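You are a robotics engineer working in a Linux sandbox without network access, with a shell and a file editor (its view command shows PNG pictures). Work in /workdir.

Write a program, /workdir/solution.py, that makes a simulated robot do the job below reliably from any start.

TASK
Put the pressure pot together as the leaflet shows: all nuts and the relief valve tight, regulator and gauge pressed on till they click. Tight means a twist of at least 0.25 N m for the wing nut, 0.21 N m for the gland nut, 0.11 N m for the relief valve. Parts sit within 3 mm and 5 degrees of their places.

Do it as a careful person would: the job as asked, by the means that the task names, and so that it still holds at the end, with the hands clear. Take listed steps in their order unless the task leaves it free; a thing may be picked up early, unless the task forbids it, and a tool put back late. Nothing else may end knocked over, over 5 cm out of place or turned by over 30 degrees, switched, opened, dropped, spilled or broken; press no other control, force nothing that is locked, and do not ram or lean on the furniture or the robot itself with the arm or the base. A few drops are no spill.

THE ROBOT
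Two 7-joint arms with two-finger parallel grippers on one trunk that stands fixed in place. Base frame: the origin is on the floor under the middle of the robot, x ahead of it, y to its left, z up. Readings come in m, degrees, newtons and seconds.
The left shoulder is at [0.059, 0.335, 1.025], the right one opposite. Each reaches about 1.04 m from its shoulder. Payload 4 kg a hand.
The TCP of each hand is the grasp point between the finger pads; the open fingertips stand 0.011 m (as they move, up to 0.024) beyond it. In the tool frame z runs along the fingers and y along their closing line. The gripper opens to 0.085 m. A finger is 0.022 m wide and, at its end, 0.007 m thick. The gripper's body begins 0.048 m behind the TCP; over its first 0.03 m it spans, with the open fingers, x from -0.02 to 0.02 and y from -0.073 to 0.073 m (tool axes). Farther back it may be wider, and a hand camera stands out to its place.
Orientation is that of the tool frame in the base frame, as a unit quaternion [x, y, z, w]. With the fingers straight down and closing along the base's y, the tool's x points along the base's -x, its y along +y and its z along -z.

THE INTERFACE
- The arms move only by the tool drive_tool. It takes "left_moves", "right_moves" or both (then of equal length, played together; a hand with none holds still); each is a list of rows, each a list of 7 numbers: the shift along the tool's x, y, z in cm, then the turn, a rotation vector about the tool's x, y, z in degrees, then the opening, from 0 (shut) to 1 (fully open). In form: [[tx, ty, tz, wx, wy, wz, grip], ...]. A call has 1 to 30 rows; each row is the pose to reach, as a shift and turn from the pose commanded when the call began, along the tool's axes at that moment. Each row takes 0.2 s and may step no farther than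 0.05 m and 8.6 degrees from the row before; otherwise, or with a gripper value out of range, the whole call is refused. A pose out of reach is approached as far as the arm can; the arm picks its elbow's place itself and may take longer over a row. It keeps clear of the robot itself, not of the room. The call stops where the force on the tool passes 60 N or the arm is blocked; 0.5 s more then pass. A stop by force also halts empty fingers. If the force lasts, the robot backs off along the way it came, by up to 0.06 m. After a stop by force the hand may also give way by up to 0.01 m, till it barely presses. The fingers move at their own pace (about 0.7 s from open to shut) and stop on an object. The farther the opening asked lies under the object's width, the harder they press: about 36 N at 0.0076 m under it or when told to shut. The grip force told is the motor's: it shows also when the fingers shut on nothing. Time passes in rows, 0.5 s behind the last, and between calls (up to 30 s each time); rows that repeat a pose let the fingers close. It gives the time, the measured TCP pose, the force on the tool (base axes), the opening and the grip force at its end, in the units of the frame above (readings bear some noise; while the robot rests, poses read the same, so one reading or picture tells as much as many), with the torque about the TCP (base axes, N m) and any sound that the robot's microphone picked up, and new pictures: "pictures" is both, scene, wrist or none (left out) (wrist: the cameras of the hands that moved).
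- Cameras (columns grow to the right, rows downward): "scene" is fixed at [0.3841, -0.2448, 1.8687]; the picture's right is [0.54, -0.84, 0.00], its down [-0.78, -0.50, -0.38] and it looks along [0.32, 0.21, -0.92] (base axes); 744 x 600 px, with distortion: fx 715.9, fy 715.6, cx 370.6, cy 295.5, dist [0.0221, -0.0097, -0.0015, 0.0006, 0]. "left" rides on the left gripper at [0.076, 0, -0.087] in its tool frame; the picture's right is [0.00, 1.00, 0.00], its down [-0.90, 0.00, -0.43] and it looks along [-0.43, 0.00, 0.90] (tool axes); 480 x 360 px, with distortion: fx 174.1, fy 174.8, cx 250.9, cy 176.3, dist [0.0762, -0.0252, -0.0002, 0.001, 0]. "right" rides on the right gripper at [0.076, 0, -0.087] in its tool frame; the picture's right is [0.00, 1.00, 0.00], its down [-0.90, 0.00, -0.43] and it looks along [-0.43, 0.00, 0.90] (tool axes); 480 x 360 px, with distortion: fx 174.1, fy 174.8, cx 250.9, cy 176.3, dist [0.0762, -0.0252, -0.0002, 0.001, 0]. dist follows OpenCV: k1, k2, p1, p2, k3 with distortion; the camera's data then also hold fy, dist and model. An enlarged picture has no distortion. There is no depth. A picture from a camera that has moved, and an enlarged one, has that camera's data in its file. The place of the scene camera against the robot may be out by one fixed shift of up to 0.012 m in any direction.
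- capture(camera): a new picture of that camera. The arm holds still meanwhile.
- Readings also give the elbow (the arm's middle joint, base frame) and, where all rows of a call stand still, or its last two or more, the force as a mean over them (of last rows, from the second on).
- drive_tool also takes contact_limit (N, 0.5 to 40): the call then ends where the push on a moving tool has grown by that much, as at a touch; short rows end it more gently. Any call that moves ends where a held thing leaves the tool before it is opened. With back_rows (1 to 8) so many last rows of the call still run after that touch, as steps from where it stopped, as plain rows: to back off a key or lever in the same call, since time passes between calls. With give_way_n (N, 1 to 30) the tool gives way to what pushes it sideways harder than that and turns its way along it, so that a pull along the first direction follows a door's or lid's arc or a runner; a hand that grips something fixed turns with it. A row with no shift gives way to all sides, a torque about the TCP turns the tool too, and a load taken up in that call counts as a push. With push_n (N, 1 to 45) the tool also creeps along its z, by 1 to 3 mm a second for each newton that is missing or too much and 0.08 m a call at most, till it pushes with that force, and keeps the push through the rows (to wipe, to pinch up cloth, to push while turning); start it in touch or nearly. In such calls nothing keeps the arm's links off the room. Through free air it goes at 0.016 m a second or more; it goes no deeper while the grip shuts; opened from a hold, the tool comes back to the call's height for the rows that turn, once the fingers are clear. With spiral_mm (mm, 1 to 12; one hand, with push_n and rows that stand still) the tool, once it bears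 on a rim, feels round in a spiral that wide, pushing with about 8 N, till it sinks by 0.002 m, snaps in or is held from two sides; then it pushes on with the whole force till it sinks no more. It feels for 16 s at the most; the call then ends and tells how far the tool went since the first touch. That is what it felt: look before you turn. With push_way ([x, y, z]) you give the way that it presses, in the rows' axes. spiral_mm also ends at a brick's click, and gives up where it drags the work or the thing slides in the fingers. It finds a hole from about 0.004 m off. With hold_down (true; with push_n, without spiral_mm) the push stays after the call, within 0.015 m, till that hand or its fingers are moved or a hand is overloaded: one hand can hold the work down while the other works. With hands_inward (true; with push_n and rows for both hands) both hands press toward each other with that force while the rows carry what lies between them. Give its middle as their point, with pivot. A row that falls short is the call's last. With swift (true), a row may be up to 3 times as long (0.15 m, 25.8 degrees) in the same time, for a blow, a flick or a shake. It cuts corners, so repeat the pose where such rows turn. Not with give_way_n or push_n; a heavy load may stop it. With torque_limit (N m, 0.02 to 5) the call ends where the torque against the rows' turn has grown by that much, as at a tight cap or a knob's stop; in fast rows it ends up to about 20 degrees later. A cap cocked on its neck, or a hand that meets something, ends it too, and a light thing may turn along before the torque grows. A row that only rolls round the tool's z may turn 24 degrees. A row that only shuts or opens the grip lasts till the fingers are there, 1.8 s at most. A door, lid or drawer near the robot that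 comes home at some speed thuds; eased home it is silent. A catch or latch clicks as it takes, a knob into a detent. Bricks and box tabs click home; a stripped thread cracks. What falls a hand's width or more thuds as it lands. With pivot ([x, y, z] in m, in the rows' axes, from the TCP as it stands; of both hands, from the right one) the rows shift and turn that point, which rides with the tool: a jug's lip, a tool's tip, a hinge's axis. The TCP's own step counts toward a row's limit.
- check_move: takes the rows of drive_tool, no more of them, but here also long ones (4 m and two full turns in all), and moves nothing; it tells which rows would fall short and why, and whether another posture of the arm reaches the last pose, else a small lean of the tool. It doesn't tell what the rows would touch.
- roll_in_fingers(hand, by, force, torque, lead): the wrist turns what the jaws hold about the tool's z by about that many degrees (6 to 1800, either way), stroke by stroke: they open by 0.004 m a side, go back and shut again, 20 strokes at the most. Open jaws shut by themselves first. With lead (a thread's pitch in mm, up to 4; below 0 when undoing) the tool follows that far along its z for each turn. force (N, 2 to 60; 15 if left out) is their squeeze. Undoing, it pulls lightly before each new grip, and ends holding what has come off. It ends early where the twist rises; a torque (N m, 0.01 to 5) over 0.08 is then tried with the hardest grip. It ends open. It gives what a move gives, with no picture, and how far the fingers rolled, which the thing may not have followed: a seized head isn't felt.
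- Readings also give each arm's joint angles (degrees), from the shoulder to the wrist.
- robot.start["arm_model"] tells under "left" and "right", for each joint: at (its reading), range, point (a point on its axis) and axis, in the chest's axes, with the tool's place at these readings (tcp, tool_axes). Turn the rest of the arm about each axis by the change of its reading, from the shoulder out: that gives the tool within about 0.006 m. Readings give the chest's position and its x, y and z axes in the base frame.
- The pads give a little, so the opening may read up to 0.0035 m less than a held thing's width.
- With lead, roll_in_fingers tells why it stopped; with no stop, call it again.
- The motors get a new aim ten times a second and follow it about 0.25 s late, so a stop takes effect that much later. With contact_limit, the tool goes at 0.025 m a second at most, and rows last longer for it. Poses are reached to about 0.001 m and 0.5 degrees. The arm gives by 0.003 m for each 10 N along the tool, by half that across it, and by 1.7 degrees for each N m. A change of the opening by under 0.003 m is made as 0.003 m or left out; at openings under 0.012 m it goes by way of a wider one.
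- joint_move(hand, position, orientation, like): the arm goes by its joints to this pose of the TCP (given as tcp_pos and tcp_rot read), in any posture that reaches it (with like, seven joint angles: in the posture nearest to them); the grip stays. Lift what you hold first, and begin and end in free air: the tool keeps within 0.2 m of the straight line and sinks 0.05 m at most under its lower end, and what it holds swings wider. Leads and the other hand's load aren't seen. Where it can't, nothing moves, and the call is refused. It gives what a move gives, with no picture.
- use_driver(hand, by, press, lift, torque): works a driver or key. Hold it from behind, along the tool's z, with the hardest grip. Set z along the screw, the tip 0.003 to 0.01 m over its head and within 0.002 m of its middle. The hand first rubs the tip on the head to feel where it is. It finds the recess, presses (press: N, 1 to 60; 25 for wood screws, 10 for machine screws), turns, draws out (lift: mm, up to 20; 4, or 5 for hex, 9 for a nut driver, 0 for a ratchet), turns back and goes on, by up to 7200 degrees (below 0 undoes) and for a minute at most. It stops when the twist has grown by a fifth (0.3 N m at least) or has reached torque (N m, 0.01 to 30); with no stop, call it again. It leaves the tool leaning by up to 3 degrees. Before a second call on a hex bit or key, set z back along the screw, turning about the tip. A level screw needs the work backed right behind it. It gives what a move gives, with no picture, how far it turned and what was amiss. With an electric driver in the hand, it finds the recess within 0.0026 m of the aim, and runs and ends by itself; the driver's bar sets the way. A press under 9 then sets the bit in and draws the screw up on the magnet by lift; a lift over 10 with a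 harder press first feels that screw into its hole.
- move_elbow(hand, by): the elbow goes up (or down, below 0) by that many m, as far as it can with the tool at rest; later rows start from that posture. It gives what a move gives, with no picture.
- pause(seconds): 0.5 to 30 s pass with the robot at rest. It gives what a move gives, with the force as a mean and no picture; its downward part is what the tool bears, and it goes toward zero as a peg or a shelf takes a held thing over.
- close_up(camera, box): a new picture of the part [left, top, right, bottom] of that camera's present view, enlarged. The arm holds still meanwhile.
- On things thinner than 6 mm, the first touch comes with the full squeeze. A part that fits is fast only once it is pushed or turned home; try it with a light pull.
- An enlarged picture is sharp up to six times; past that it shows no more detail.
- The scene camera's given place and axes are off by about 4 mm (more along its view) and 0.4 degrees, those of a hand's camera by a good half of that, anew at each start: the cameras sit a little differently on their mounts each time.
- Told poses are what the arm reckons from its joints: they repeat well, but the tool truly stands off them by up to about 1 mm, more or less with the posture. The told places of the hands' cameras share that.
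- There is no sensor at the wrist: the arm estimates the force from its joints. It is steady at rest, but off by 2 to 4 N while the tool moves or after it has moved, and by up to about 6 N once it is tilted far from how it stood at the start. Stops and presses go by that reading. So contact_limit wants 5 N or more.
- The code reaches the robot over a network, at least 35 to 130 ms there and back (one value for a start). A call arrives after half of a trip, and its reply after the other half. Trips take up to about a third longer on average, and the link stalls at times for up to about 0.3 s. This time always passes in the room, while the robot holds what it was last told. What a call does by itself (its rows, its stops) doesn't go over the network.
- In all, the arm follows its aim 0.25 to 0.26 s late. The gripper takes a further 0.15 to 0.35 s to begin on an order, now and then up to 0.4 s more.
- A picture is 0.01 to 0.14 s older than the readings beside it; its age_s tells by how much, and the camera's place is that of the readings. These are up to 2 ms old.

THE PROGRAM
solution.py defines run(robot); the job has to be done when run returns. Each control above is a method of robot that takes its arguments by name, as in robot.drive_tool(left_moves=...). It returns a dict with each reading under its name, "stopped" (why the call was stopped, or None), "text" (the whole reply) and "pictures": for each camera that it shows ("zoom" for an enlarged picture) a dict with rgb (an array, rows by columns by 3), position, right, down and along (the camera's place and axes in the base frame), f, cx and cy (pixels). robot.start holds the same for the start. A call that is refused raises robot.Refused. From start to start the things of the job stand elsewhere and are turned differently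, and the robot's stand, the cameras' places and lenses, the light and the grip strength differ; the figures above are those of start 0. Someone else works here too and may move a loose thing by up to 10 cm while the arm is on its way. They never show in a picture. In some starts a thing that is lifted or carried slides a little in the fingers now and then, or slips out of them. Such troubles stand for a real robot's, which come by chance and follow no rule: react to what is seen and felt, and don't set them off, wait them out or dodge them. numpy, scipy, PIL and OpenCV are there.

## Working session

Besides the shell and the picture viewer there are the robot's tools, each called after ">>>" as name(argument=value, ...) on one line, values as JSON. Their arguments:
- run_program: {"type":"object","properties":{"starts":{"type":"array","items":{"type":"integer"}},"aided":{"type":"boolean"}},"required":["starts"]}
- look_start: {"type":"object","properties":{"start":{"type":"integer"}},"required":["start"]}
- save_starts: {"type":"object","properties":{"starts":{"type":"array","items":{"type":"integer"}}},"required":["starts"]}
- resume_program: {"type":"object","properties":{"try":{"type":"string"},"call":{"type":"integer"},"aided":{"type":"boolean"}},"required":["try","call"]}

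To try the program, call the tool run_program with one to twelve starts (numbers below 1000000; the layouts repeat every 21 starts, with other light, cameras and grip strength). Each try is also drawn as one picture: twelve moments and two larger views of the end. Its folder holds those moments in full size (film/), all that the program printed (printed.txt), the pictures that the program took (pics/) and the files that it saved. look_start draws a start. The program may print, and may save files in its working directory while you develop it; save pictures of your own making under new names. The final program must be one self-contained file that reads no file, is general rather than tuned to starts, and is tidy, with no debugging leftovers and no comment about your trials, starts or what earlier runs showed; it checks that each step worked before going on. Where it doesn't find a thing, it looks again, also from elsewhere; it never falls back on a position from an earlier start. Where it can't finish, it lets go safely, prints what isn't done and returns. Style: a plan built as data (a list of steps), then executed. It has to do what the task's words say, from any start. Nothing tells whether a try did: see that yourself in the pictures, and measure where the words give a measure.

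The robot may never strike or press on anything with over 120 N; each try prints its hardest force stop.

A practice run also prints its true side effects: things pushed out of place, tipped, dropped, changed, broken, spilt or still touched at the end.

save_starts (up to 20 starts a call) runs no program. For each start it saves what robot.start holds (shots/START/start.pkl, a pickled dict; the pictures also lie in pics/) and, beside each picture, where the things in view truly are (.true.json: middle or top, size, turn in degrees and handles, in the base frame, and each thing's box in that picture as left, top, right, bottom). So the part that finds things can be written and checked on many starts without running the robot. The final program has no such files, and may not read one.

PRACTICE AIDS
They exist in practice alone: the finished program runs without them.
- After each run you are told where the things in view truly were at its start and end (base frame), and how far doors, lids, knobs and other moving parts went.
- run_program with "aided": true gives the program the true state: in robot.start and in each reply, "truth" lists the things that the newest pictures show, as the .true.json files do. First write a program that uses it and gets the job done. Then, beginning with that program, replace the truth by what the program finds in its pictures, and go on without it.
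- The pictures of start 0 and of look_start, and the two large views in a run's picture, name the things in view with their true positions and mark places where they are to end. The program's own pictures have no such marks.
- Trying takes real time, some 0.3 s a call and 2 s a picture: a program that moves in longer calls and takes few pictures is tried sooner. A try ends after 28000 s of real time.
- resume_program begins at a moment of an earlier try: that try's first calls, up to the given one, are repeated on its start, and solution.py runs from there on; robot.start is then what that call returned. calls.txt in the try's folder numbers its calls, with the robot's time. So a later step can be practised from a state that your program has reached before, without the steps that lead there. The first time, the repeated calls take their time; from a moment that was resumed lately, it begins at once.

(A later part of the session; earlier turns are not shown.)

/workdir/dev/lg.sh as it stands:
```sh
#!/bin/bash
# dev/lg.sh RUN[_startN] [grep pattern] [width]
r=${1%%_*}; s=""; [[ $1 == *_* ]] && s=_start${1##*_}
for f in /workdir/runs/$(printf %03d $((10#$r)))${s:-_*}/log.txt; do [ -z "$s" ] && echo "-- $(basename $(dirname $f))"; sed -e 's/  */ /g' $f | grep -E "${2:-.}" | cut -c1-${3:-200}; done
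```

```bash
cd /workdir; dev/lg.sh 21 '^[^ ]|fit|assign|File|Error' | head -120
```

```text
-- 021_start8
> search 
 assign pot 0.76 TRUE-3.2+1.6+0.0 y-0 t0 | next []
 assign liner 0.40 TRUE-3.9+1.5+0.0 y+0 t0 | next []
 assign gasket 0.92 TRUE-3.0+0.4-1.8 y+0 t0 | next []
 assign lid 0.81 TRUE+0.0-1.7+0.0 y-0 t0 | next ['0.10 (821 -212)']
 assign washer 0.83 TRUE-3.8+1.9-0.7 y+0 t0 0.82 TRUE-4.0+1.4-0.1 y+0 t0 0.76 TRUE-3.9+1.3+0.3 y+0 t0 | next ['0.63 (572 180)']
 assign wing nut 0.96 TRUE-3.9+1.8+0.4 y+2 t0 0.95 TRUE-3.8+1.9+0.4 y+2 t0 0.94 TRUE-4.1+1.7+0.7 y+2 t0 | next ['0.79 (591 327)']
 assign tube 0.75 TRUE+2.1-0.9+0.2 y-0 t0 | next ['0.46 (573 -193)']
 assign gland nut 0.51 TRUE+1.8-0.2-3.1 y-0 t0 | next []
 assign valve 0.50 TRUE+1.6+1.3+0.9 y-0 t0 | next ['0.25 (691 298)']
 assign gauge 0.64 TRUE+1.4-0.1-5.1 y-2 t0 | next []
 assign regulator 0.80 TRUE+1.8+0.1-0.9 y-2 t0 | next ['0.16 (572 70)']
> draw_pot
 fit1 sight pot (746.1 -23.8 740.0) yaw 3.1 tilt 0.0 q0.90 d-0.2+0.8+0.0 TRUE-3.1+0.8+0.0 y-0 t0
 fit2 sight pot (744.8 -24.9 740.0) yaw 3.1 tilt 0.0 q0.71 d+0.3-1.2+0.0 TRUE-1.8+1.9+0.0 y-0 t0
 fit3 sight pot (597.6 -43.4 740.0) yaw -0.2 tilt 0.0 q0.81 d-0.9-0.2+0.0 TRUE-2.6+0.4+0.0 y+0 t0
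> calibrate left
 fit4 calibrate pot (594.8 -42.8 740.0) yaw -0.0 tilt 0.0 q0.88 d-2.7+0.6+0.0 TRUE+0.2-0.2+0.0 y+0 t0
> calibrate right
 fit5 calibrate pot (595.2 -43.9 740.0) yaw -0.1 tilt 0.0 q0.94 d+0.4-1.1+0.0 TRUE-0.2+0.9+0.0 y+0 t0
=== state 0 after call 47
> pick liner liner 
 fit6 sight liner (769.0 -205.4 740.0) yaw -0.0 tilt 0.0 q0.90 d+0.1+0.1+0.0 TRUE-1.0+1.4+0.0 y+0 t0
 fit7 sight liner (768.8 -205.2 740.0) yaw -0.0 tilt 0.0 q0.85 d-0.1+0.2+0.0 TRUE-0.8+1.2+0.0 y+0 t0
 fit8 settle liner (768.7 -205.5 740.5) yaw -0.0 tilt 0.0 q0.92 d-0.1-0.3+0.5 TRUE-0.7+1.5-0.5 y+0 t0
 fit9 settle liner (768.7 -205.3 740.4) yaw -0.0 tilt 0.0 q0.91 d-0.0+0.1+0.4 TRUE-0.7+1.3-0.4 y+0 t0
 fit10 check_load liner (768.3 -208.4 740.4) yaw -0.0 tilt 0.2 q0.88 d-0.4-3.0+0.0 TRUE-0.3+1.4-0.4 y+0 t0
> line_up right liner
 fit11 check_load liner (573.0 -57.3 866.5) yaw 89.9 tilt 0.3 q0.43 d-1.0-1.7-0.0 TRUE+0.0-0.7-4.5 y+0 t2
 fit27 sight_seat pot (595.3 -43.7 740.0) yaw -0.1 tilt 0.0 q0.97 d+0.2+0.3+0.0 TRUE-0.3+0.7-0.0 y+0 t0
> inspect right liner liner
 fit28 inspect liner (595.2 -44.7 745.5) yaw 89.9 tilt 0.2 q0.93 d-0.0+0.3+0.5 TRUE-0.2+0.7-0.5 y+0 t0
=== state 1 after call 67
> pick gasket gasket 
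 fit29 sight gasket (787.5 -412.1 752.9) yaw -0.0 tilt 0.0 q0.91 d+0.0-0.7-0.8 TRUE-0.5+1.1-0.9 y+0 t0
 fit30 sight gasket (787.3 -412.0 752.6) yaw 0.0 tilt 0.0 q0.83 d-0.2+0.1-0.4 TRUE-0.3+1.0-0.6 y+0 t0
 fit31 settle gasket (787.4 -412.0 753.0) yaw -0.0 tilt 0.0 q0.86 d+0.1-0.0+0.4 TRUE-0.4+1.0-1.0 y+0 t0
 fit32 settle gasket (787.4 -412.1 752.3) yaw -0.0 tilt 0.0 q0.80 d-0.0-0.1+0.3 TRUE-0.4+1.1-0.3 y+0 t0
 fit33 check_load gasket (787.3 -413.4 752.3) yaw -0.0 tilt 0.2 q0.78 d-0.0-1.4+0.0 TRUE-1.3+1.4-0.3 y+0 t0
> line_up right gasket
 fit34 check_load gasket (576.4 -61.8 869.6) yaw -0.0 tilt 0.1 q0.63 d-0.5-0.4-0.0 TRUE-0.4+0.8-0.6 y+0 t0
 fit50 sight_seat pot (595.2 -43.8 740.1) yaw -0.2 tilt 0.0 q0.96 d-0.0+0.1+0.1 TRUE-0.2+0.8-0.1 y+0 t0
> inspect right gasket gasket
 fit51 inspect gasket (594.2 -43.7 840.1) yaw -0.1 tilt 0.4 q0.66 d-1.0+0.3+0.1 TRUE-0.2+0.7-0.1 y+0 t0
=== state 2 after call 87
> pick lid lid 
 fit52 sight lid (747.3 299.4 740.0) yaw -2.4 tilt 0.0 q0.84 d+0.4+0.4+0.0 TRUE-0.3-0.4+0.0 y-1 t0
 fit53 sight lid (747.2 299.6 740.0) yaw -2.4 tilt 0.0 q0.84 d-0.1+0.2+0.0 TRUE-0.2-0.6+0.0 y-1 t0
 fit54 settle lid (747.3 299.5 740.1) yaw -2.4 tilt 0.0 q0.84 d+0.0-0.1+0.1 TRUE-0.3-0.5-0.1 y-1 t0
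 fit55 settle lid (747.2 299.6 740.1) yaw -2.4 tilt 0.0 q0.84 d-0.1+0.1+0.1 TRUE-0.2-0.6-0.1 y-1 t0
 fit56 check_load lid (747.1 299.3 740.1) yaw -2.4 tilt 0.1 q0.82 d-0.1-0.3+0.0 TRUE-0.1-0.3-0.1 y-1 t0
> line_up left lid
 fit57 check_load lid (536.0 -44.1 890.1) yaw -0.2 tilt 0.1 q0.79 d+0.1+0.0-0.0 TRUE-0.0+0.1-1.1 y+0 t0
 fit58 sight_seat pot (595.1 -42.9 740.0) yaw -0.1 tilt 0.0 q0.96 d-0.1+1.0+0.0 TRUE-0.1-0.1-0.0 y+0 t0
> inspect left lid lid
 fit59 inspect lid (595.7 -42.7 844.3) yaw -0.1 tilt 0.1 q0.85 d+0.6+0.2+0.3 TRUE+0.3-0.3-0.3 y+0 t0
=== state 3 after call 107
> pick washer washer 
 fit60 sight washer (527.1 -169.3 755.8) yaw -0.0 tilt 0.0 q0.92 d+0.2+0.1+0.1 TRUE-0.1+1.3+0.2 y+0 t0
 fit61 sight washer (527.5 -169.0 756.4) yaw -0.0 tilt 0.0 q0.45 d+0.4+0.5+0.6 TRUE-0.5+1.0-0.4 y+0 t0
!! trouble: the washer isn't where it was
> recover 
> search 
 assign washer 0.82 TRUE+0.2+1.0-2.4 y+0 t0 | next ['0.85 (529 -234)']
> pick washer washer 
 fit62 sight washer (527.3 -169.3 756.3) yaw -0.0 tilt 0.0 q0.91 d-0.5-0.1-2.1 TRUE-0.3+1.3-0.3 y+0 t0
 fit63 sight washer (527.6 -168.9 756.2) yaw 0.0 tilt 0.0 q0.93 d+0.1+0.1-0.1 TRUE-0.6+0.9-0.2 y+0 t0
 fit64 settle washer (526.9 -169.4 754.8) yaw -0.0 tilt 0.0 q0.86 d-0.7-0.5-1.4 TRUE+0.1+1.4+1.2 y+0 t0
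 fit65 settle washer (527.5 -169.0 756.0) yaw 0.0 tilt 0.0 q0.93 d+0.6+0.5+0.0 TRUE-0.5+1.0-0.0 y+0 t0
 fit66 check_load washer (527.9 -170.3 756.0) yaw 0.0 tilt 0.0 q0.39 d+0.4-1.3+0.0 TRUE+0.1+1.3-0.0 y+0 t0
!! trouble: it can't be made out in the fingers
> recover 
> line_up right washer
 fit67 check_load washer (656.4 -57.9 890.1) yaw 0.0 tilt 0.2 q0.78 d-0.1-1.7+0.0 TRUE+0.6+1.9-0.1 y+0 t0
 fit68 sight_seat closed pot (595.1 -44.0 740.0) yaw -0.1 tilt 0.0 q0.79 d-0.1-0.1+0.0 TRUE-0.1+1.0-0.0 y+0 t0
 fit69 sight_seat ? (595.0 -44.0 740.0) yaw -0.1 tilt 0.0 q0.78 d-0.1+0.0+0.0 
> inspect right washer washer
 fit70 inspect washer (678.3 -43.9 850.1) yaw -0.1 tilt 0.2 q0.75 d-0.1-0.1+0.1 TRUE-0.3+1.9-0.1 y+0 t0
=== state 4 after call 133
> pick washer washer 
 fit71 sight washer (529.4 -234.2 756.8) yaw 0.0 tilt 0.0 q0.95 d+0.0-0.0+0.0 TRUE-0.4+1.2-0.8 y+0 t0
 fit72 sight washer (529.5 -234.3 756.2) yaw 0.0 tilt 0.0 q0.96 d-0.3-0.1-0.5 TRUE-0.5+1.3-0.2 y+0 t0
 fit73 settle washer (529.0 -234.4 755.7) yaw -0.0 tilt 0.0 q0.89 d-0.5-0.0-0.6 TRUE-0.0+1.4+0.3 y+0 t0
 fit74 settle washer (529.4 -234.3 756.0) yaw 0.0 tilt 0.0 q0.96 d+0.4+0.0+0.0 TRUE-0.4+1.3-0.0 y+0 t0
 fit75 check_load washer (529.6 -235.8 756.0) yaw -0.0 tilt 0.0 q0.81 d+0.2-1.4+0.0 TRUE-0.6+0.8-0.0 y+0 t1
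> line_up right washer
 fit76 check_load washer (531.9 15.4 890.5) yaw 14.7 tilt 0.1 q0.77 d-0.4-0.5+0.0 TRUE+0.1+1.6-0.5 y+0 t1
 fit92 sight_seat closed pot (595.0 -43.9 740.0) yaw -0.1 tilt 0.0 q0.78 d-0.1+0.1+0.0 TRUE+0.0+0.9-0.0 y+0 t0
 fit93 sight_seat ? (595.0 -43.9 740.0) yaw -0.1 tilt 0.0 q0.72 d+0.0+0.0+0.0 
> inspect right washer washer
 fit94 inspect washer (553.4 28.6 850.1) yaw 14.9 tilt 0.1 q0.81 d+0.1+0.0+0.1 TRUE-0.4+1.4-0.1 y+0 t0
=== state 5 after call 154
> pick washer washer 
 fit95 sight washer (531.7 -299.1 756.2) yaw 0.0 tilt 0.0 q0.97 d+0.1+0.1+0.1 TRUE-0.7+1.1-0.2 y+0 t0
 fit96 sight washer (531.4 -298.9 756.2) yaw 0.0 tilt 0.0 q0.97 d+0.1+0.0+0.0 TRUE-0.4+0.9-0.2 y+0 t0
 fit97 settle washer (531.9 -299.0 756.9) yaw 0.0 tilt 0.0 q0.90 d+0.5-0.1+0.7 TRUE-0.9+1.0-0.9 y+0 t0
 fit98 settle washer (531.3 -298.9 756.0) yaw 0.0 tilt 0.0 q0.97 d-0.6+0.1+0.0 TRUE-0.3+0.9-0.0 y+0 t0
 fit99 check_load washer (531.1 -300.4 756.0) yaw 0.0 tilt 0.0 q0.87 d-0.2-1.5+0.0 TRUE-0.1+1.4-0.0 y+0 t1
> line_up right washer
 fit100 check_load washer (531.4 -128.6 889.8) yaw 29.9 tilt 0.1 q0.80 d-0.7-0.5+0.0 TRUE-0.4+1.6+0.2 y+0 t1
 fit116 sight_seat closed pot (595.9 -43.8 740.0) yaw -0.1 tilt 0.0 q0.74 d+0.9+0.1+0.0 TRUE-0.9+0.8-0.0 y+0 t0
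 fit117 sight_seat ? (595.1 -44.2 740.1) yaw -0.1 tilt 0.0 q0.61 d-0.7-0.4+0.0 
> inspect right washer washer
 fit118 inspect washer (552.8 -115.8 850.1) yaw 29.9 tilt 0.2 q0.81 d+0.2+0.1+0.1 TRUE+0.2+1.8-0.1 y+0 t0
=== state 6 after call 175
> pick wing nut wing nut 
 fit119 sight wing nut (582.4 -167.9 747.0) yaw 1.9 tilt 0.0 q0.60 d+0.1-0.3-0.6 TRUE-0.4+1.9+1.0 y+0 t0
 fit120 sight wing nut (580.2 -169.1 748.0) yaw -15.0 tilt 0.0 q0.16 d-0.2+0.5+1.0 TRUE+1.8+3.1-0.0 y+17 t0
!! trouble: the wing nut isn't where it was
> recover 
> search 
 assign wing nut 0.97 TRUE-0.2+1.1-0.4 y+2 t0 | next ['0.94 (584 -232)']
> pick wing nut wing nut 
 fit121 sight wing nut (582.8 -168.5 748.4) yaw 2.4 tilt 0.0 q0.50 d+0.0-0.7+0.0 TRUE-0.8+2.5-0.4 y-0 t0
 fit122 sight wing nut (586.4 -171.3 747.7) yaw 11.5 tilt 0.0 q0.20 d+0.1-0.3-0.8 TRUE-4.4+5.3+0.3 y-9 t0
!! trouble: the wing nut isn't where it was
> recover 
> search 
 assign wing nut | next ['0.97 (582 -167)']
```

```bash
cd /workdir; ls; ls src dev; wc -l src/*
```

```text
__pycache__
dev
pics
runs
shots
solution.py
src
start0
dev:
b0.sh
b1.py
base.py
base0.py
build.sh
dbg.py
fits.py
full.py
lg.sh
lib.py
mk.sh
sheet.py
sv.py
v0.py
x1.py

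src:
10_head.py
20_shapes.py
30_vision.py
40_hand.py
50_plan.py
60_bench.py
70_job.py
   82 src/10_head.py
  143 src/20_shapes.py
  220 src/30_vision.py
  213 src/40_hand.py
   64 src/50_plan.py
  160 src/60_bench.py
  470 src/70_job.py
 1352 total
```

```bash
cd /workdir; cat src/10_head.py src/20_shapes.py
```

```text
"""Puts the pressure pot together as its leaflet shows."""
import re
from dataclasses import dataclass, field
from functools import lru_cache
from itertools import product

import cv2
import numpy as np
from scipy.ndimage import gaussian_filter1d, map_coordinates
from scipy.spatial.transform import Rotation

MM = 0.001
UP = np.array([0.0, 0.0, 1.0])
BALL = np.vstack([np.eye(3), -np.eye(3)])
BENCH = 0.74


# ---------------------------------------------------------------- poses

def unit(v):
    v = np.asarray(v, float)
    return v / np.maximum(np.linalg.norm(v, axis=-1, keepdims=True), 1e-12)


def turn(axis, degrees):
    return Rotation.from_rotvec(np.asarray(axis, float) * degrees, degrees=True).as_matrix()


def heading(v):
    return float(np.degrees(np.arctan2(v[1], v[0])))


def toward(degrees):
    return np.array([np.cos(np.radians(degrees)), np.sin(np.radians(degrees)), 0.0])


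def wrap(degrees, period=360.0):
    return (degrees + period / 2) % period - period / 2


def flat(v):
    """The length of a vector as seen from above."""
    return float(np.hypot(v[0], v[1]))


class Pose:
    """A frame: its origin p and its axes R (columns)."""

    def __init__(self, p=(0, 0, 0), R=None):
        self.p = np.array(p, float)
        self.R = np.eye(3) if R is None else np.array(R, float)

    @staticmethod
    def upright(p, yaw=0.0):
        return Pose(p, turn(UP, yaw))

    def __matmul__(self, other):
        return Pose(self(other.p), self.R @ other.R)

    def __call__(self, points):
        return np.asarray(points, float) @ self.R.T + self.p

    def inverse(self):
        return Pose(-self.R.T @ self.p, self.R.T)

    def shifted(self, by):
        return Pose(self.p + by, self.R)

    def at_height(self, z):
        return Pose([*self.p[:2], z], self.R)

    def turned(self, R):
        return Pose(self.p, R @ self.R)

    @property
    def yaw(self):
        return heading(self.R[:, 0])

    @property
    def tilt(self):
        return float(np.degrees(np.arccos(np.clip(self.R[2, 2], -1, 1))))

# ---------------------------------------------------------------- what the parts look like
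# Sizes are in mm, from the middle of a part's underside. An edge has a look: the cue (a colour
# measure) that steps across it, and whether that is higher or lower inside. It may show only on
# the side of the part that is near the camera, or only on the far one.

LIGHTER, DARKER, RED, NOT_RED, BLUE, BRASS, NOT_BRASS = (0, 1), (0, -1), (1, 1), (1, -1), (2, 1), (3, 1), (3, -1)
ANY = (-1, 0)
ALL, NEAR, FAR = 0, 1, -1


def edge_rows(points, along, outward, look, side):
    return np.column_stack([points * MM, unit(along), unit(outward), np.tile([*look, side], (len(points), 1))])


def ring(z, r, look, side=ALL, at=(0, 0), n=None):
    n = n or int(np.clip(5 * r, 24, 120))
    a = (np.arange(n) + 0.5) * 2 * np.pi / n
    out = np.column_stack([np.cos(a), np.sin(a), 0 * a])
    return edge_rows(out * r + [*at, z], np.cross(UP, out), out, look, side)


def line(a, b, outward, look, side=ALL, n=6):
    a, b = np.array(a, float), np.array(b, float)
    points = a + (b - a) * ((np.arange(n) + 0.5) / n)[:, None]
    return edge_rows(points, np.tile(b - a, (n, 1)), np.tile(outward, (n, 1)), look, side)


def drum(z0, z1, r, look, at=(0, 0)):
    """The outline of an upright cylinder."""
    return np.vstack([ring(z1, r, look, FAR, at), ring(z0, r, look, NEAR, at)])


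def bore(z0, z1, r, look):
    """The outline of what shows through a hole."""
    return np.vstack([ring(z1, r, look, NEAR), ring(z0, r, look, FAR)])


def hexagon(z, r, at):
    corners = [toward(a) * r + [*at, z] for a in range(0, 420, 60)]
    return np.vstack([line(p + 0.1 * (q - p), q + 0.1 * (p - q), np.cross(q - p, UP), ANY, n=5)
                      for p, q in zip(corners, corners[1:])])


def wings():
    corners = [(15, 4), (19, 14), (15, 19.7), (10, 18)]
    return np.vstack([line((x, s * r0, z0), (x, s * r1, z1), (x, 0, 0), ANY, n=5)
                      for s in (1, -1) for x in (2, -2) for (r0, z0), (r1, z1) in zip(corners, corners[1:])])


def raised(edges, z):
    return edges + np.eye(edges.shape[1])[2] * z * MM


@dataclass
class Shape:
    body: np.ndarray                     # edges that look the same however the part is turned
    solids: list                         # upright cylinders (x, y, r, z0, z1)
    marks: np.ndarray = None             # edges that tell how it is turned
    flanks: list = field(default_factory=list)   # (x, y, r, z0, z1, look): sides of cylinders
    period: float = 360.0
    sketch: np.ndarray = None            # edges to search by, where the body's are too fine for that

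    def __post_init__(self):
        self.solids = np.array(self.solids, float).reshape(-1, 5) * MM
        self.radius = float(max(np.hypot(x, y) + r for x, y, r, _, _ in self.solids))
        self.height = float(self.solids[:, 4].max())

    @property
    def plain(self):
        """The same part as it looks from afar."""
        return Shape(self.body if self.sketch is None else self.sketch, self.solids / MM)

    def near(self, at, radius):
        """The same part with only the marks round one spot."""
        return Shape(self.marks[np.hypot(*(self.marks[:, :2] / MM - at[:2]).T) < radius], self.solids / MM)


STUDS = [tuple(toward(a)[:2] * 83) for a in (0, 120, -120)]
PIN, VALVE_PORT, REGULATOR_PORT, GAUGE_PORT = (-86.4, 0), (-45, 0), (24, 38), (24, -38)
PORTS = {VALVE_PORT: (5, 23.5), REGULATOR_PORT: (5.7, 27), GAUGE_PORT: (4, 27)}      # radius and top
LID_SEAT = 104
NEEDLE, ACROSS_NEEDLE = toward(135), toward(225)
STUD_TIPS = [ring(125.5, 2.95, ANY, at=at) for at in STUDS]
LID_RIM = ring(6, 95.2, LIGHTER, FAR, n=160)
LID_MARKS = np.vstack([ring(6, 8, RED, at=PIN), ring(33.3, 5.4, DARKER), ring(34, 6.2, DARKER)]
                      + [hexagon(14, 10.5, at) for at in PORTS]
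                      + [ring(top, r - 1.1, ANY, at=at) for at, (r, top) in PORTS.items()])
LID_SOLIDS = [(0, 0, 95.2, 0, 6), (0, 0, 13, 6, 25), (0, 0, 10, 25, 33.3)] + [(*at, 9, 6, 14) for at in PORTS] \
    + [(*at, r, 14, top - 0.5) for at, (r, top) in PORTS.items()]
POT_SOLIDS = [(0, 0, 65, 0, 94), (0, 0, 95, 94, 100), (*PIN, 3, 100, 111.3)] + [(*at, 4, 100, 123) for at in STUDS]

SHAPES = {
    "pot": Shape(
        np.vstack([ring(100, 95.05, LIGHTER, FAR, n=160), ring(94.5, 95.7, LIGHTER, NEAR)]), POT_SOLIDS,
        np.vstack([drum(100, 111.3, 3, RED, PIN)] + STUD_TIPS), [(*PIN, 3, 101, 110.5, RED)]),
    "liner": Shape(
        np.vstack([ring(95, 61.1, LIGHTER, FAR), ring(95, 59.2, DARKER), ring(95, 61.1, ANY, NEAR)]),
        [(0, 0, 60.5, 0, 95)]),
    "gasket": Shape(
        np.vstack([drum(0.3, 3.7, 76.3, RED), bore(0.3, 3.7, 66, NOT_RED)]),
        [(*(toward(a)[:2] * 71), 5, 0, 4) for a in range(0, 360, 10)]),
    "lid": Shape(
        np.vstack([LID_RIM, ring(0.5, 95.7, LIGHTER, NEAR)]), LID_SOLIDS,
        np.vstack([LID_MARKS] + [ring(6, 4.5, DARKER, at=at) for at in STUDS])),
    "closed pot": Shape(
        raised(LID_RIM, LID_SEAT),
        POT_SOLIDS + [(x, y, r, z0 + LID_SEAT, z1 + LID_SEAT) for x, y, r, z0, z1 in LID_SOLIDS],
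        np.vstack([raised(LID_MARKS, LID_SEAT)] + STUD_TIPS)),
    "washer": Shape(
        np.vstack([drum(0.3, 3.4, 10.93, DARKER), ring(4, 10.4, LIGHTER), ring(4, 4.95, DARKER),
                   ring(3.4, 4.38, LIGHTER, NEAR)]), [(0, 0, 11, 0, 4)],
        sketch=np.vstack([drum(0.3, 3.4, 10.93, ANY), ring(3.4, 4.38, ANY)])),
    "wing nut": Shape(
        np.vstack([ring(10.3, 4.31, DARKER, n=48), ring(11, 7.9, ANY)]),
        [(0, 0, 8.5, 0, 10.4)] + [(0, y, 2.2, 4, 19) for y in (-17, -14, -11, 11, 14, 17)],
        wings(), period=180.0),
    "tube": Shape(
        np.vstack([ring(152, 2.93, DARKER, n=36), ring(152, 4.5, LIGHTER, n=36), ring(150.1, 5.96, ANY, FAR),
                   ring(126.2, 8.8, ANY), ring(121.8, 8.6, ANY, NEAR)]),
        [(0, 0, 5, 0, 122), (0, 0, 8.8, 122, 126), (0, 0, 6, 126, 150.5), (0, 0, 4.5, 150.5, 152)],
        flanks=[(0, 0, 6, 130, 149, ANY), (0, 0, 5, 3, 115, ANY)]),
    "gland nut": Shape(
        np.vstack([ring(15.3, 7.15, DARKER, n=48), ring(15.3, 14.93, ANY),
                   ring(15.1, 15.3, BRASS, FAR), ring(0.6, 15.5, BRASS, NEAR)]), [(0, 0, 15.5, 0, 15.3)]),
    "valve": Shape(
        np.vstack([ring(33.9, 7.54, RED, FAR), ring(26.6, 6.7, RED, NEAR), ring(22, 9.92, BRASS, FAR),
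                   ring(0.7, 10, BRASS, NEAR)]),
        [(0, 0, 10, 0, 22), (0, 0, 7.5, 27, 34), (0, 0, 6, 22, 36)],
        flanks=[(0, 0, 10, 2, 21, BRASS), (0, 0, 7.5, 28, 33, RED)]),
    "regulator": Shape(
        np.vstack([ring(58, 11, LIGHTER), ring(55.6, 13.2, BLUE, FAR), ring(40.5, 13.9, BLUE, NEAR),
                   ring(18.8, 14.87, DARKER, NEAR)]),
        [(0, 0, 11, 0, 18), (0, 0, 15, 18, 39), (0, 0, 13.3, 39, 56), (0, 0, 11, 56, 58), (0, 23, 4, 24, 32)],
        np.vstack([line((x, 17, 28), (x, 27, 28), (x, 0, 0), NOT_BRASS, n=10) for x in (4.4, -4.4)]
                  + [line((-3, 28, 29), (3, 28, 29), (0, 1, 0), NOT_BRASS)]),
        [(0, 0, 14, 42, 54, BLUE), (0, 0, 15, 20, 37, DARKER)]),
    "gauge": Shape(
        np.vstack([ring(37.3, 17.97, LIGHTER), drum(20, 36, 20.4, DARKER)]),
        [(0, 0, 11, 0, 19), (0, 0, 20.5, 19, 36)],
        np.vstack([line(NEEDLE * 3 + side * 0.45 + UP * 37.3, NEEDLE * 13 + side * 0.45 + UP * 37.3, side, DARKER, n=14)
                   for side in (ACROSS_NEEDLE, -ACROSS_NEEDLE)])),
}
```

```bash
cd /workdir; cat src/30_vision.py
```

```text
# ---------------------------------------------------------------- finding parts in pictures

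class View:
    """A picture with its camera. `mount` corrects the camera's told place (shift, turn; own axes).
    `hidden(points, eye)` tells which points the hand and its load cover."""

    def __init__(self, picture, mount=np.zeros(6), hidden=None):
        u, _, vt = np.linalg.svd(np.array([picture[k] for k in ("right", "down", "along")]))
        self.told = Pose(picture["position"], (u @ vt).T)
        self.remount(mount)
        self.f = np.array([picture["f"], picture.get("fy", picture["f"])])
        self.centre = np.array([picture["cx"], picture["cy"]])
        self.dist = picture.get("dist")
        self.hidden = hidden
        self.rgb = picture["rgb"]
        r, g, b = np.moveaxis(self.rgb.astype(np.float32), 2, 0)
        self.cues = [np.log(r + g + b + 40) / 2, (r - g) / (r + g + 30), (b - r) / (b + r + 30), (g - b) / (g + b + 30)]
        self.size = np.array(r.shape[::-1])

    def pictures_of(self, cue):
        return [self.cues[0], self.cues[1], self.cues[3]] if cue == ANY[0] else [self.cues[int(cue)]]

    def remount(self, mount):
        self.mount = mount
        self.camera = self.told @ Pose(mount[:3], Rotation.from_rotvec(mount[3:]).as_matrix())
        self.eye = self.camera.p

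    def project(self, points):
        q = (points - self.eye) @ self.camera.R
        xy = q[..., :2] / np.maximum(q[..., 2:], 1e-3)
        if self.dist is not None:
            k1, k2, p1, p2, _ = self.dist
            x, y = xy[..., 0], xy[..., 1]
            rr = np.minimum(x * x + y * y, 3.5)
            radial = 1 + k1 * rr + k2 * rr * rr
            xy = np.stack([x * radial + 2 * p1 * x * y + p2 * (rr + 2 * x * x),
                           y * radial + p1 * (rr + 2 * y * y) + 2 * p2 * x * y], -1)
        return xy * self.f + self.centre

    def shows(self, points, margin=3):
        uv = self.project(points)
        return np.all((uv > margin) & (uv < self.size - 1 - margin), -1)

    def pixel(self, point):
        """The width of a pixel at that point."""
        return float((point - self.eye) @ self.camera.R[:, 2] / self.f[0])


def behind(solids, points, eye, slack):
    """Which points are covered by upright cylinders, grown by `slack`."""
    x, y, r, z0, z1 = solids.T[:, :, None]
    ray = eye - points
    rise = np.where(np.abs(ray[:, 2]) < 1e-9, 1e-9, ray[:, 2])
    a, b = (z0 - slack - points[:, 2]) / rise, (z1 + slack - points[:, 2]) / rise
    first, last = np.maximum(np.minimum(a, b), 0), np.minimum(np.maximum(a, b), 1)
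    dx, dy = points[:, 0] - x, points[:, 1] - y
    t = np.clip(-(dx * ray[:, 0] + dy * ray[:, 1]) / (ray[:, 0] ** 2 + ray[:, 1] ** 2 + 1e-12), first, last)
    return np.any((first < last) & (np.hypot(dx + t * ray[:, 0], dy + t * ray[:, 1]) < r + slack), 0)


def facing(edges, solids, eye):
    """Those edges that a part shows to an eye, both in the part's own frame."""
    toward_eye = np.sum(unit(eye - edges[:, :3]) * edges[:, 6:9], 1)
    edges = edges[(edges[:, 11] == ALL) | (edges[:, 11] * toward_eye > 0)]
    return edges[~behind(solids, edges[:, :3], eye, -0.7 * MM)]


def all_edges(shape, eye):
    rows = [shape.body] + ([] if shape.marks is None else [shape.marks])
    for x, y, r, z0, z1, look in shape.flanks:
        sight = (eye / MM - [x, y, 0]) * [1, 1, 0]
        for s in (1, -1) if flat(sight) > 2 * r else ():
            out = toward(heading(sight) + s * np.degrees(np.arccos(r / flat(sight))))
            rows.append(line(out * r + [x, y, z0], out * r + [x, y, z1], out, look, n=int(4 + (z1 - z0) / 3)))
    return np.vstack(rows)


def seen_edges(view, shape, pose):
    """The edges of a part at that pose that lie in the picture and aren't covered."""
    eye = pose.inverse()(view.eye)
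    edges = facing(all_edges(shape, eye), shape.solids, eye)
    points = pose(edges[:, :3])
    keep = view.shows(points)
    if view.hidden:
        keep &= ~view.hidden(points, view.eye)
    return edges[keep]


def steps_across(view, edges, pose, reach):
    """How sharply each edge's cue steps, up to `reach` pixels to both sides of where it should lie.
    Gives the pixels, their normals, the offsets tried and the steps (edges by offsets)."""
    uv = view.project(pose(edges[:, :3]))
    along = unit(view.project(pose(edges[:, :3] + 1e-4 * edges[:, 3:6])) - uv)
    normal = along[:, ::-1] * [1, -1]
    normal *= np.sign(np.sum(normal * (view.project(pose(edges[:, :3] + 1e-4 * edges[:, 6:9])) - uv), 1))[:, None]
    offsets = np.arange(-np.ceil(reach) - 3, np.ceil(reach) + 3.1, 0.5)
    at = uv[:, None, None] + offsets[:, None, None] * normal[:, None, None] \
        + np.array([-1.5, 0, 1.5])[:, None] * along[:, None, None]
    step = np.zeros((len(edges), len(offsets)))
    for cue in np.unique(edges[:, 9]):
        own = edges[:, 9] == cue
        profiles = [map_coordinates(picture, [at[own, ..., 1], at[own, ..., 0]], order=1, mode="nearest").mean(2)
                    for picture in view.pictures_of(cue)]
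        steps = -2 * gaussian_filter1d(np.array(profiles), 1.5, axis=2, order=1)
        step[own] = np.linalg.norm(steps, axis=0) if cue == ANY[0] else steps[0] * edges[own, 10:11]
    return uv, normal, offsets[5:-5], step[:, 5:-5]


FAINT = 0.012        # the step per pixel of a cue below which an edge hardly counts


def scan(view, shape, middle, radius, count=1):
    """The likeliest places of an upright part within `radius` of `middle`, as (score, position)."""
    step = max(view.pixel(middle + UP * shape.height), radius / 150, shape.radius / 60)
    edges = facing(shape.plain.body, shape.solids, view.eye - middle)
    n, rim = int(np.ceil(radius / step)), int(shape.radius / step) + 3
    span = np.arange(-n - rim, n + rim + 1) * step
    ground = np.stack([*np.meshgrid(span, span), np.zeros((len(span),) * 2)], -1) + middle
    blur = max(0.6, 0.5 * step / view.pixel(middle))
    total, shown = np.zeros((2, 2 * n + 1, 2 * n + 1), np.float32)
    for z, cue in {(e[2], e[9]) for e in edges}:
        level = ground + UP * z
        uv = view.project(level).astype(np.float32)
        valid = view.shows(level)
        if view.hidden:
            coarse = level[::4, ::4]
            covered = view.hidden(coarse.reshape(-1, 3), view.eye).reshape(coarse.shape[:2])
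            valid &= ~np.kron(covered, np.ones((4, 4), bool))[:len(span), :len(span)]
        plans = [cv2.remap(cv2.GaussianBlur(picture, (0, 0), blur), uv[..., 0], uv[..., 1], cv2.INTER_LINEAR,
                           borderMode=cv2.BORDER_REPLICATE) for picture in view.pictures_of(cue)]
        gx, gy = (np.array([cv2.Sobel(plan, -1, *way) / -8 for plan in plans]) for way in ((1, 0), (0, 1)))
        weight = valid / (np.sum(gx * gx + gy * gy, 0) + FAINT ** 2)
        if cue == ANY[0]:
            a, b = np.sum(gx * gx - gy * gy, 0) * weight, np.sum(2 * gx * gy, 0) * weight
        else:
            a, b = gx[0] * np.sqrt(weight), gy[0] * np.sqrt(weight)
        for x, y, _, _, _, _, nx, ny, _, _, sign, _ in edges[(edges[:, 2] == z) & (edges[:, 9] == cue)].tolist():
            col, row = round(x / step) + rim, round(y / step) + rim
            window = np.s_[row:row + 2 * n + 1, col:col + 2 * n + 1]
            if sign:
                match = a[window] * nx + b[window] * ny
                total += match * np.abs(match) * sign
            else:
                total += a[window] * (nx * nx - ny * ny) + b[window] * (2 * nx * ny)
            shown += valid[window]
    score = total / np.maximum(shown, 0.45 * max(len(edges), 1))
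    found = []
    for _ in range(count):
        row, col = np.unravel_index(np.argmax(score), score.shape)
        found.append((float(score[row, col]), ground[row + rim, col + rim].copy()))
        cv2.circle(score, (int(col), int(row)), int(shape.radius / step), -1, -1)
    return found


def find_yaw(view, shape, position, slack=1.5):
    """How an upright part at that place is turned."""
    marks = Shape(shape.marks, shape.solids / MM)
    reach = np.hypot(*shape.marks[:, :2].T).max()
    best = (-1.0, 0.0)
    for yaw in np.arange(0, shape.period, np.clip(np.degrees(1.5 * view.pixel(position) / reach), 1, 3)):
        pose = Pose.upright(position, yaw)
        edges = seen_edges(view, marks, pose)
        if len(edges) > 3:
            _, _, offsets, step = steps_across(view, edges, pose, slack)
            step = np.maximum((step * np.exp(-0.25 * (offsets / slack) ** 2)).max(1), 0)
            best = max(best, (float(np.sum(step / (step + 3 * FAINT)) / (len(edges) + 5)), yaw))
    return wrap(best[1], shape.period)


@dataclass
class Sighting:
    pose: Pose
    quality: float       # the share of the expected edges that lie where they should


def edge_misses(view, edges, pose, reach, axes):
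    """For each edge: how far (pixels) the picture has it off; how that changes as the part moves
    along and about `axes` and the camera on its mount; how clear it is; and a pixel's width."""
    points = pose(edges[:, :3])
    pixel = view.pixel(points.mean(0))
    pixels = max(2.0, reach / pixel)
    uv, normal, offsets, step = steps_across(view, edges, pose, pixels)
    crest = (step[:, 1:-1] >= step[:, :-2]) & (step[:, 1:-1] > step[:, 2:])
    i = 1 + np.argmax(step[:, 1:-1] * crest * np.exp(-0.5 * (offsets[1:-1] / pixels) ** 2), 1)
    k = np.arange(len(i))
    a, b, c = step[k, i - 1], step[k, i], step[k, i + 1]
    miss = offsets[i] + 0.25 * np.clip((a - c) / np.minimum(a - 2 * b + c, -1e-9), -1, 1)
    b = np.maximum(b, 0) * crest[k, i - 1]
    pull = np.stack([np.sum((view.project(points + 1e-6 * e) - uv) * normal, 1) / 1e-6 for e in np.eye(3)], 1)
    slopes = np.hstack([pull @ axes, np.cross(points - pose.p, pull) @ axes,
                        -pull @ view.camera.R, -np.cross(points - view.eye, pull) @ view.camera.R])
    return miss, slopes, b * b / (b * b + FAINT ** 2), np.full(len(b), pixel)


def fit(views, shape, pose, play, axes=np.eye(3), reach=3 * MM, mount_play=None):
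    """Refines a pose on the part's edges. `play` tells how far it may be off along and about
    `axes` (m and radians; 0 holds it). With `mount_play` it refines the views' mount as well."""
    play = np.r_[play, mount_play or np.zeros(6)]
    x, now = np.zeros(12), pose
    for share in (1, 0.7, 0.45, 0.3, 0.15, 0.1):
        seen = [(view, seen_edges(view, shape, now)) for view in views]
        count = sum(len(edges) for _, edges in seen)
        if count < 15:
            return Sighting(pose, 0.0)
        miss, slopes, clear, pixel = map(np.concatenate, zip(*(
            edge_misses(view, edges, now, share * reach, axes) for view, edges in seen if len(edges))))
        spread = np.maximum(0.7, max(0.15 * MM, 0.3 * share * reach) / pixel)
        slopes, left = slopes * play, miss
        for _ in range(4):
            weight = 0.16 * clear / (spread ** 2 + left ** 2)
            stiffness = slopes.T @ (slopes * weight[:, None]) + np.eye(12)
            dx = np.linalg.solve(stiffness, slopes.T @ (weight * miss) - x)
            left = miss - slopes @ dx
        x = x + dx
        shift, swing, mount = np.split(x * play, (3, 6))
        now = Pose(pose.p + axes @ shift, Rotation.from_rotvec(axes @ swing).as_matrix() @ pose.R)
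        for view in views if mount_play else []:
            view.remount(mount)
    return Sighting(now, float(np.sum(clear * np.exp(-0.125 * (left / np.minimum(spread, 1.2)) ** 2)) / max(count, 30)))
```

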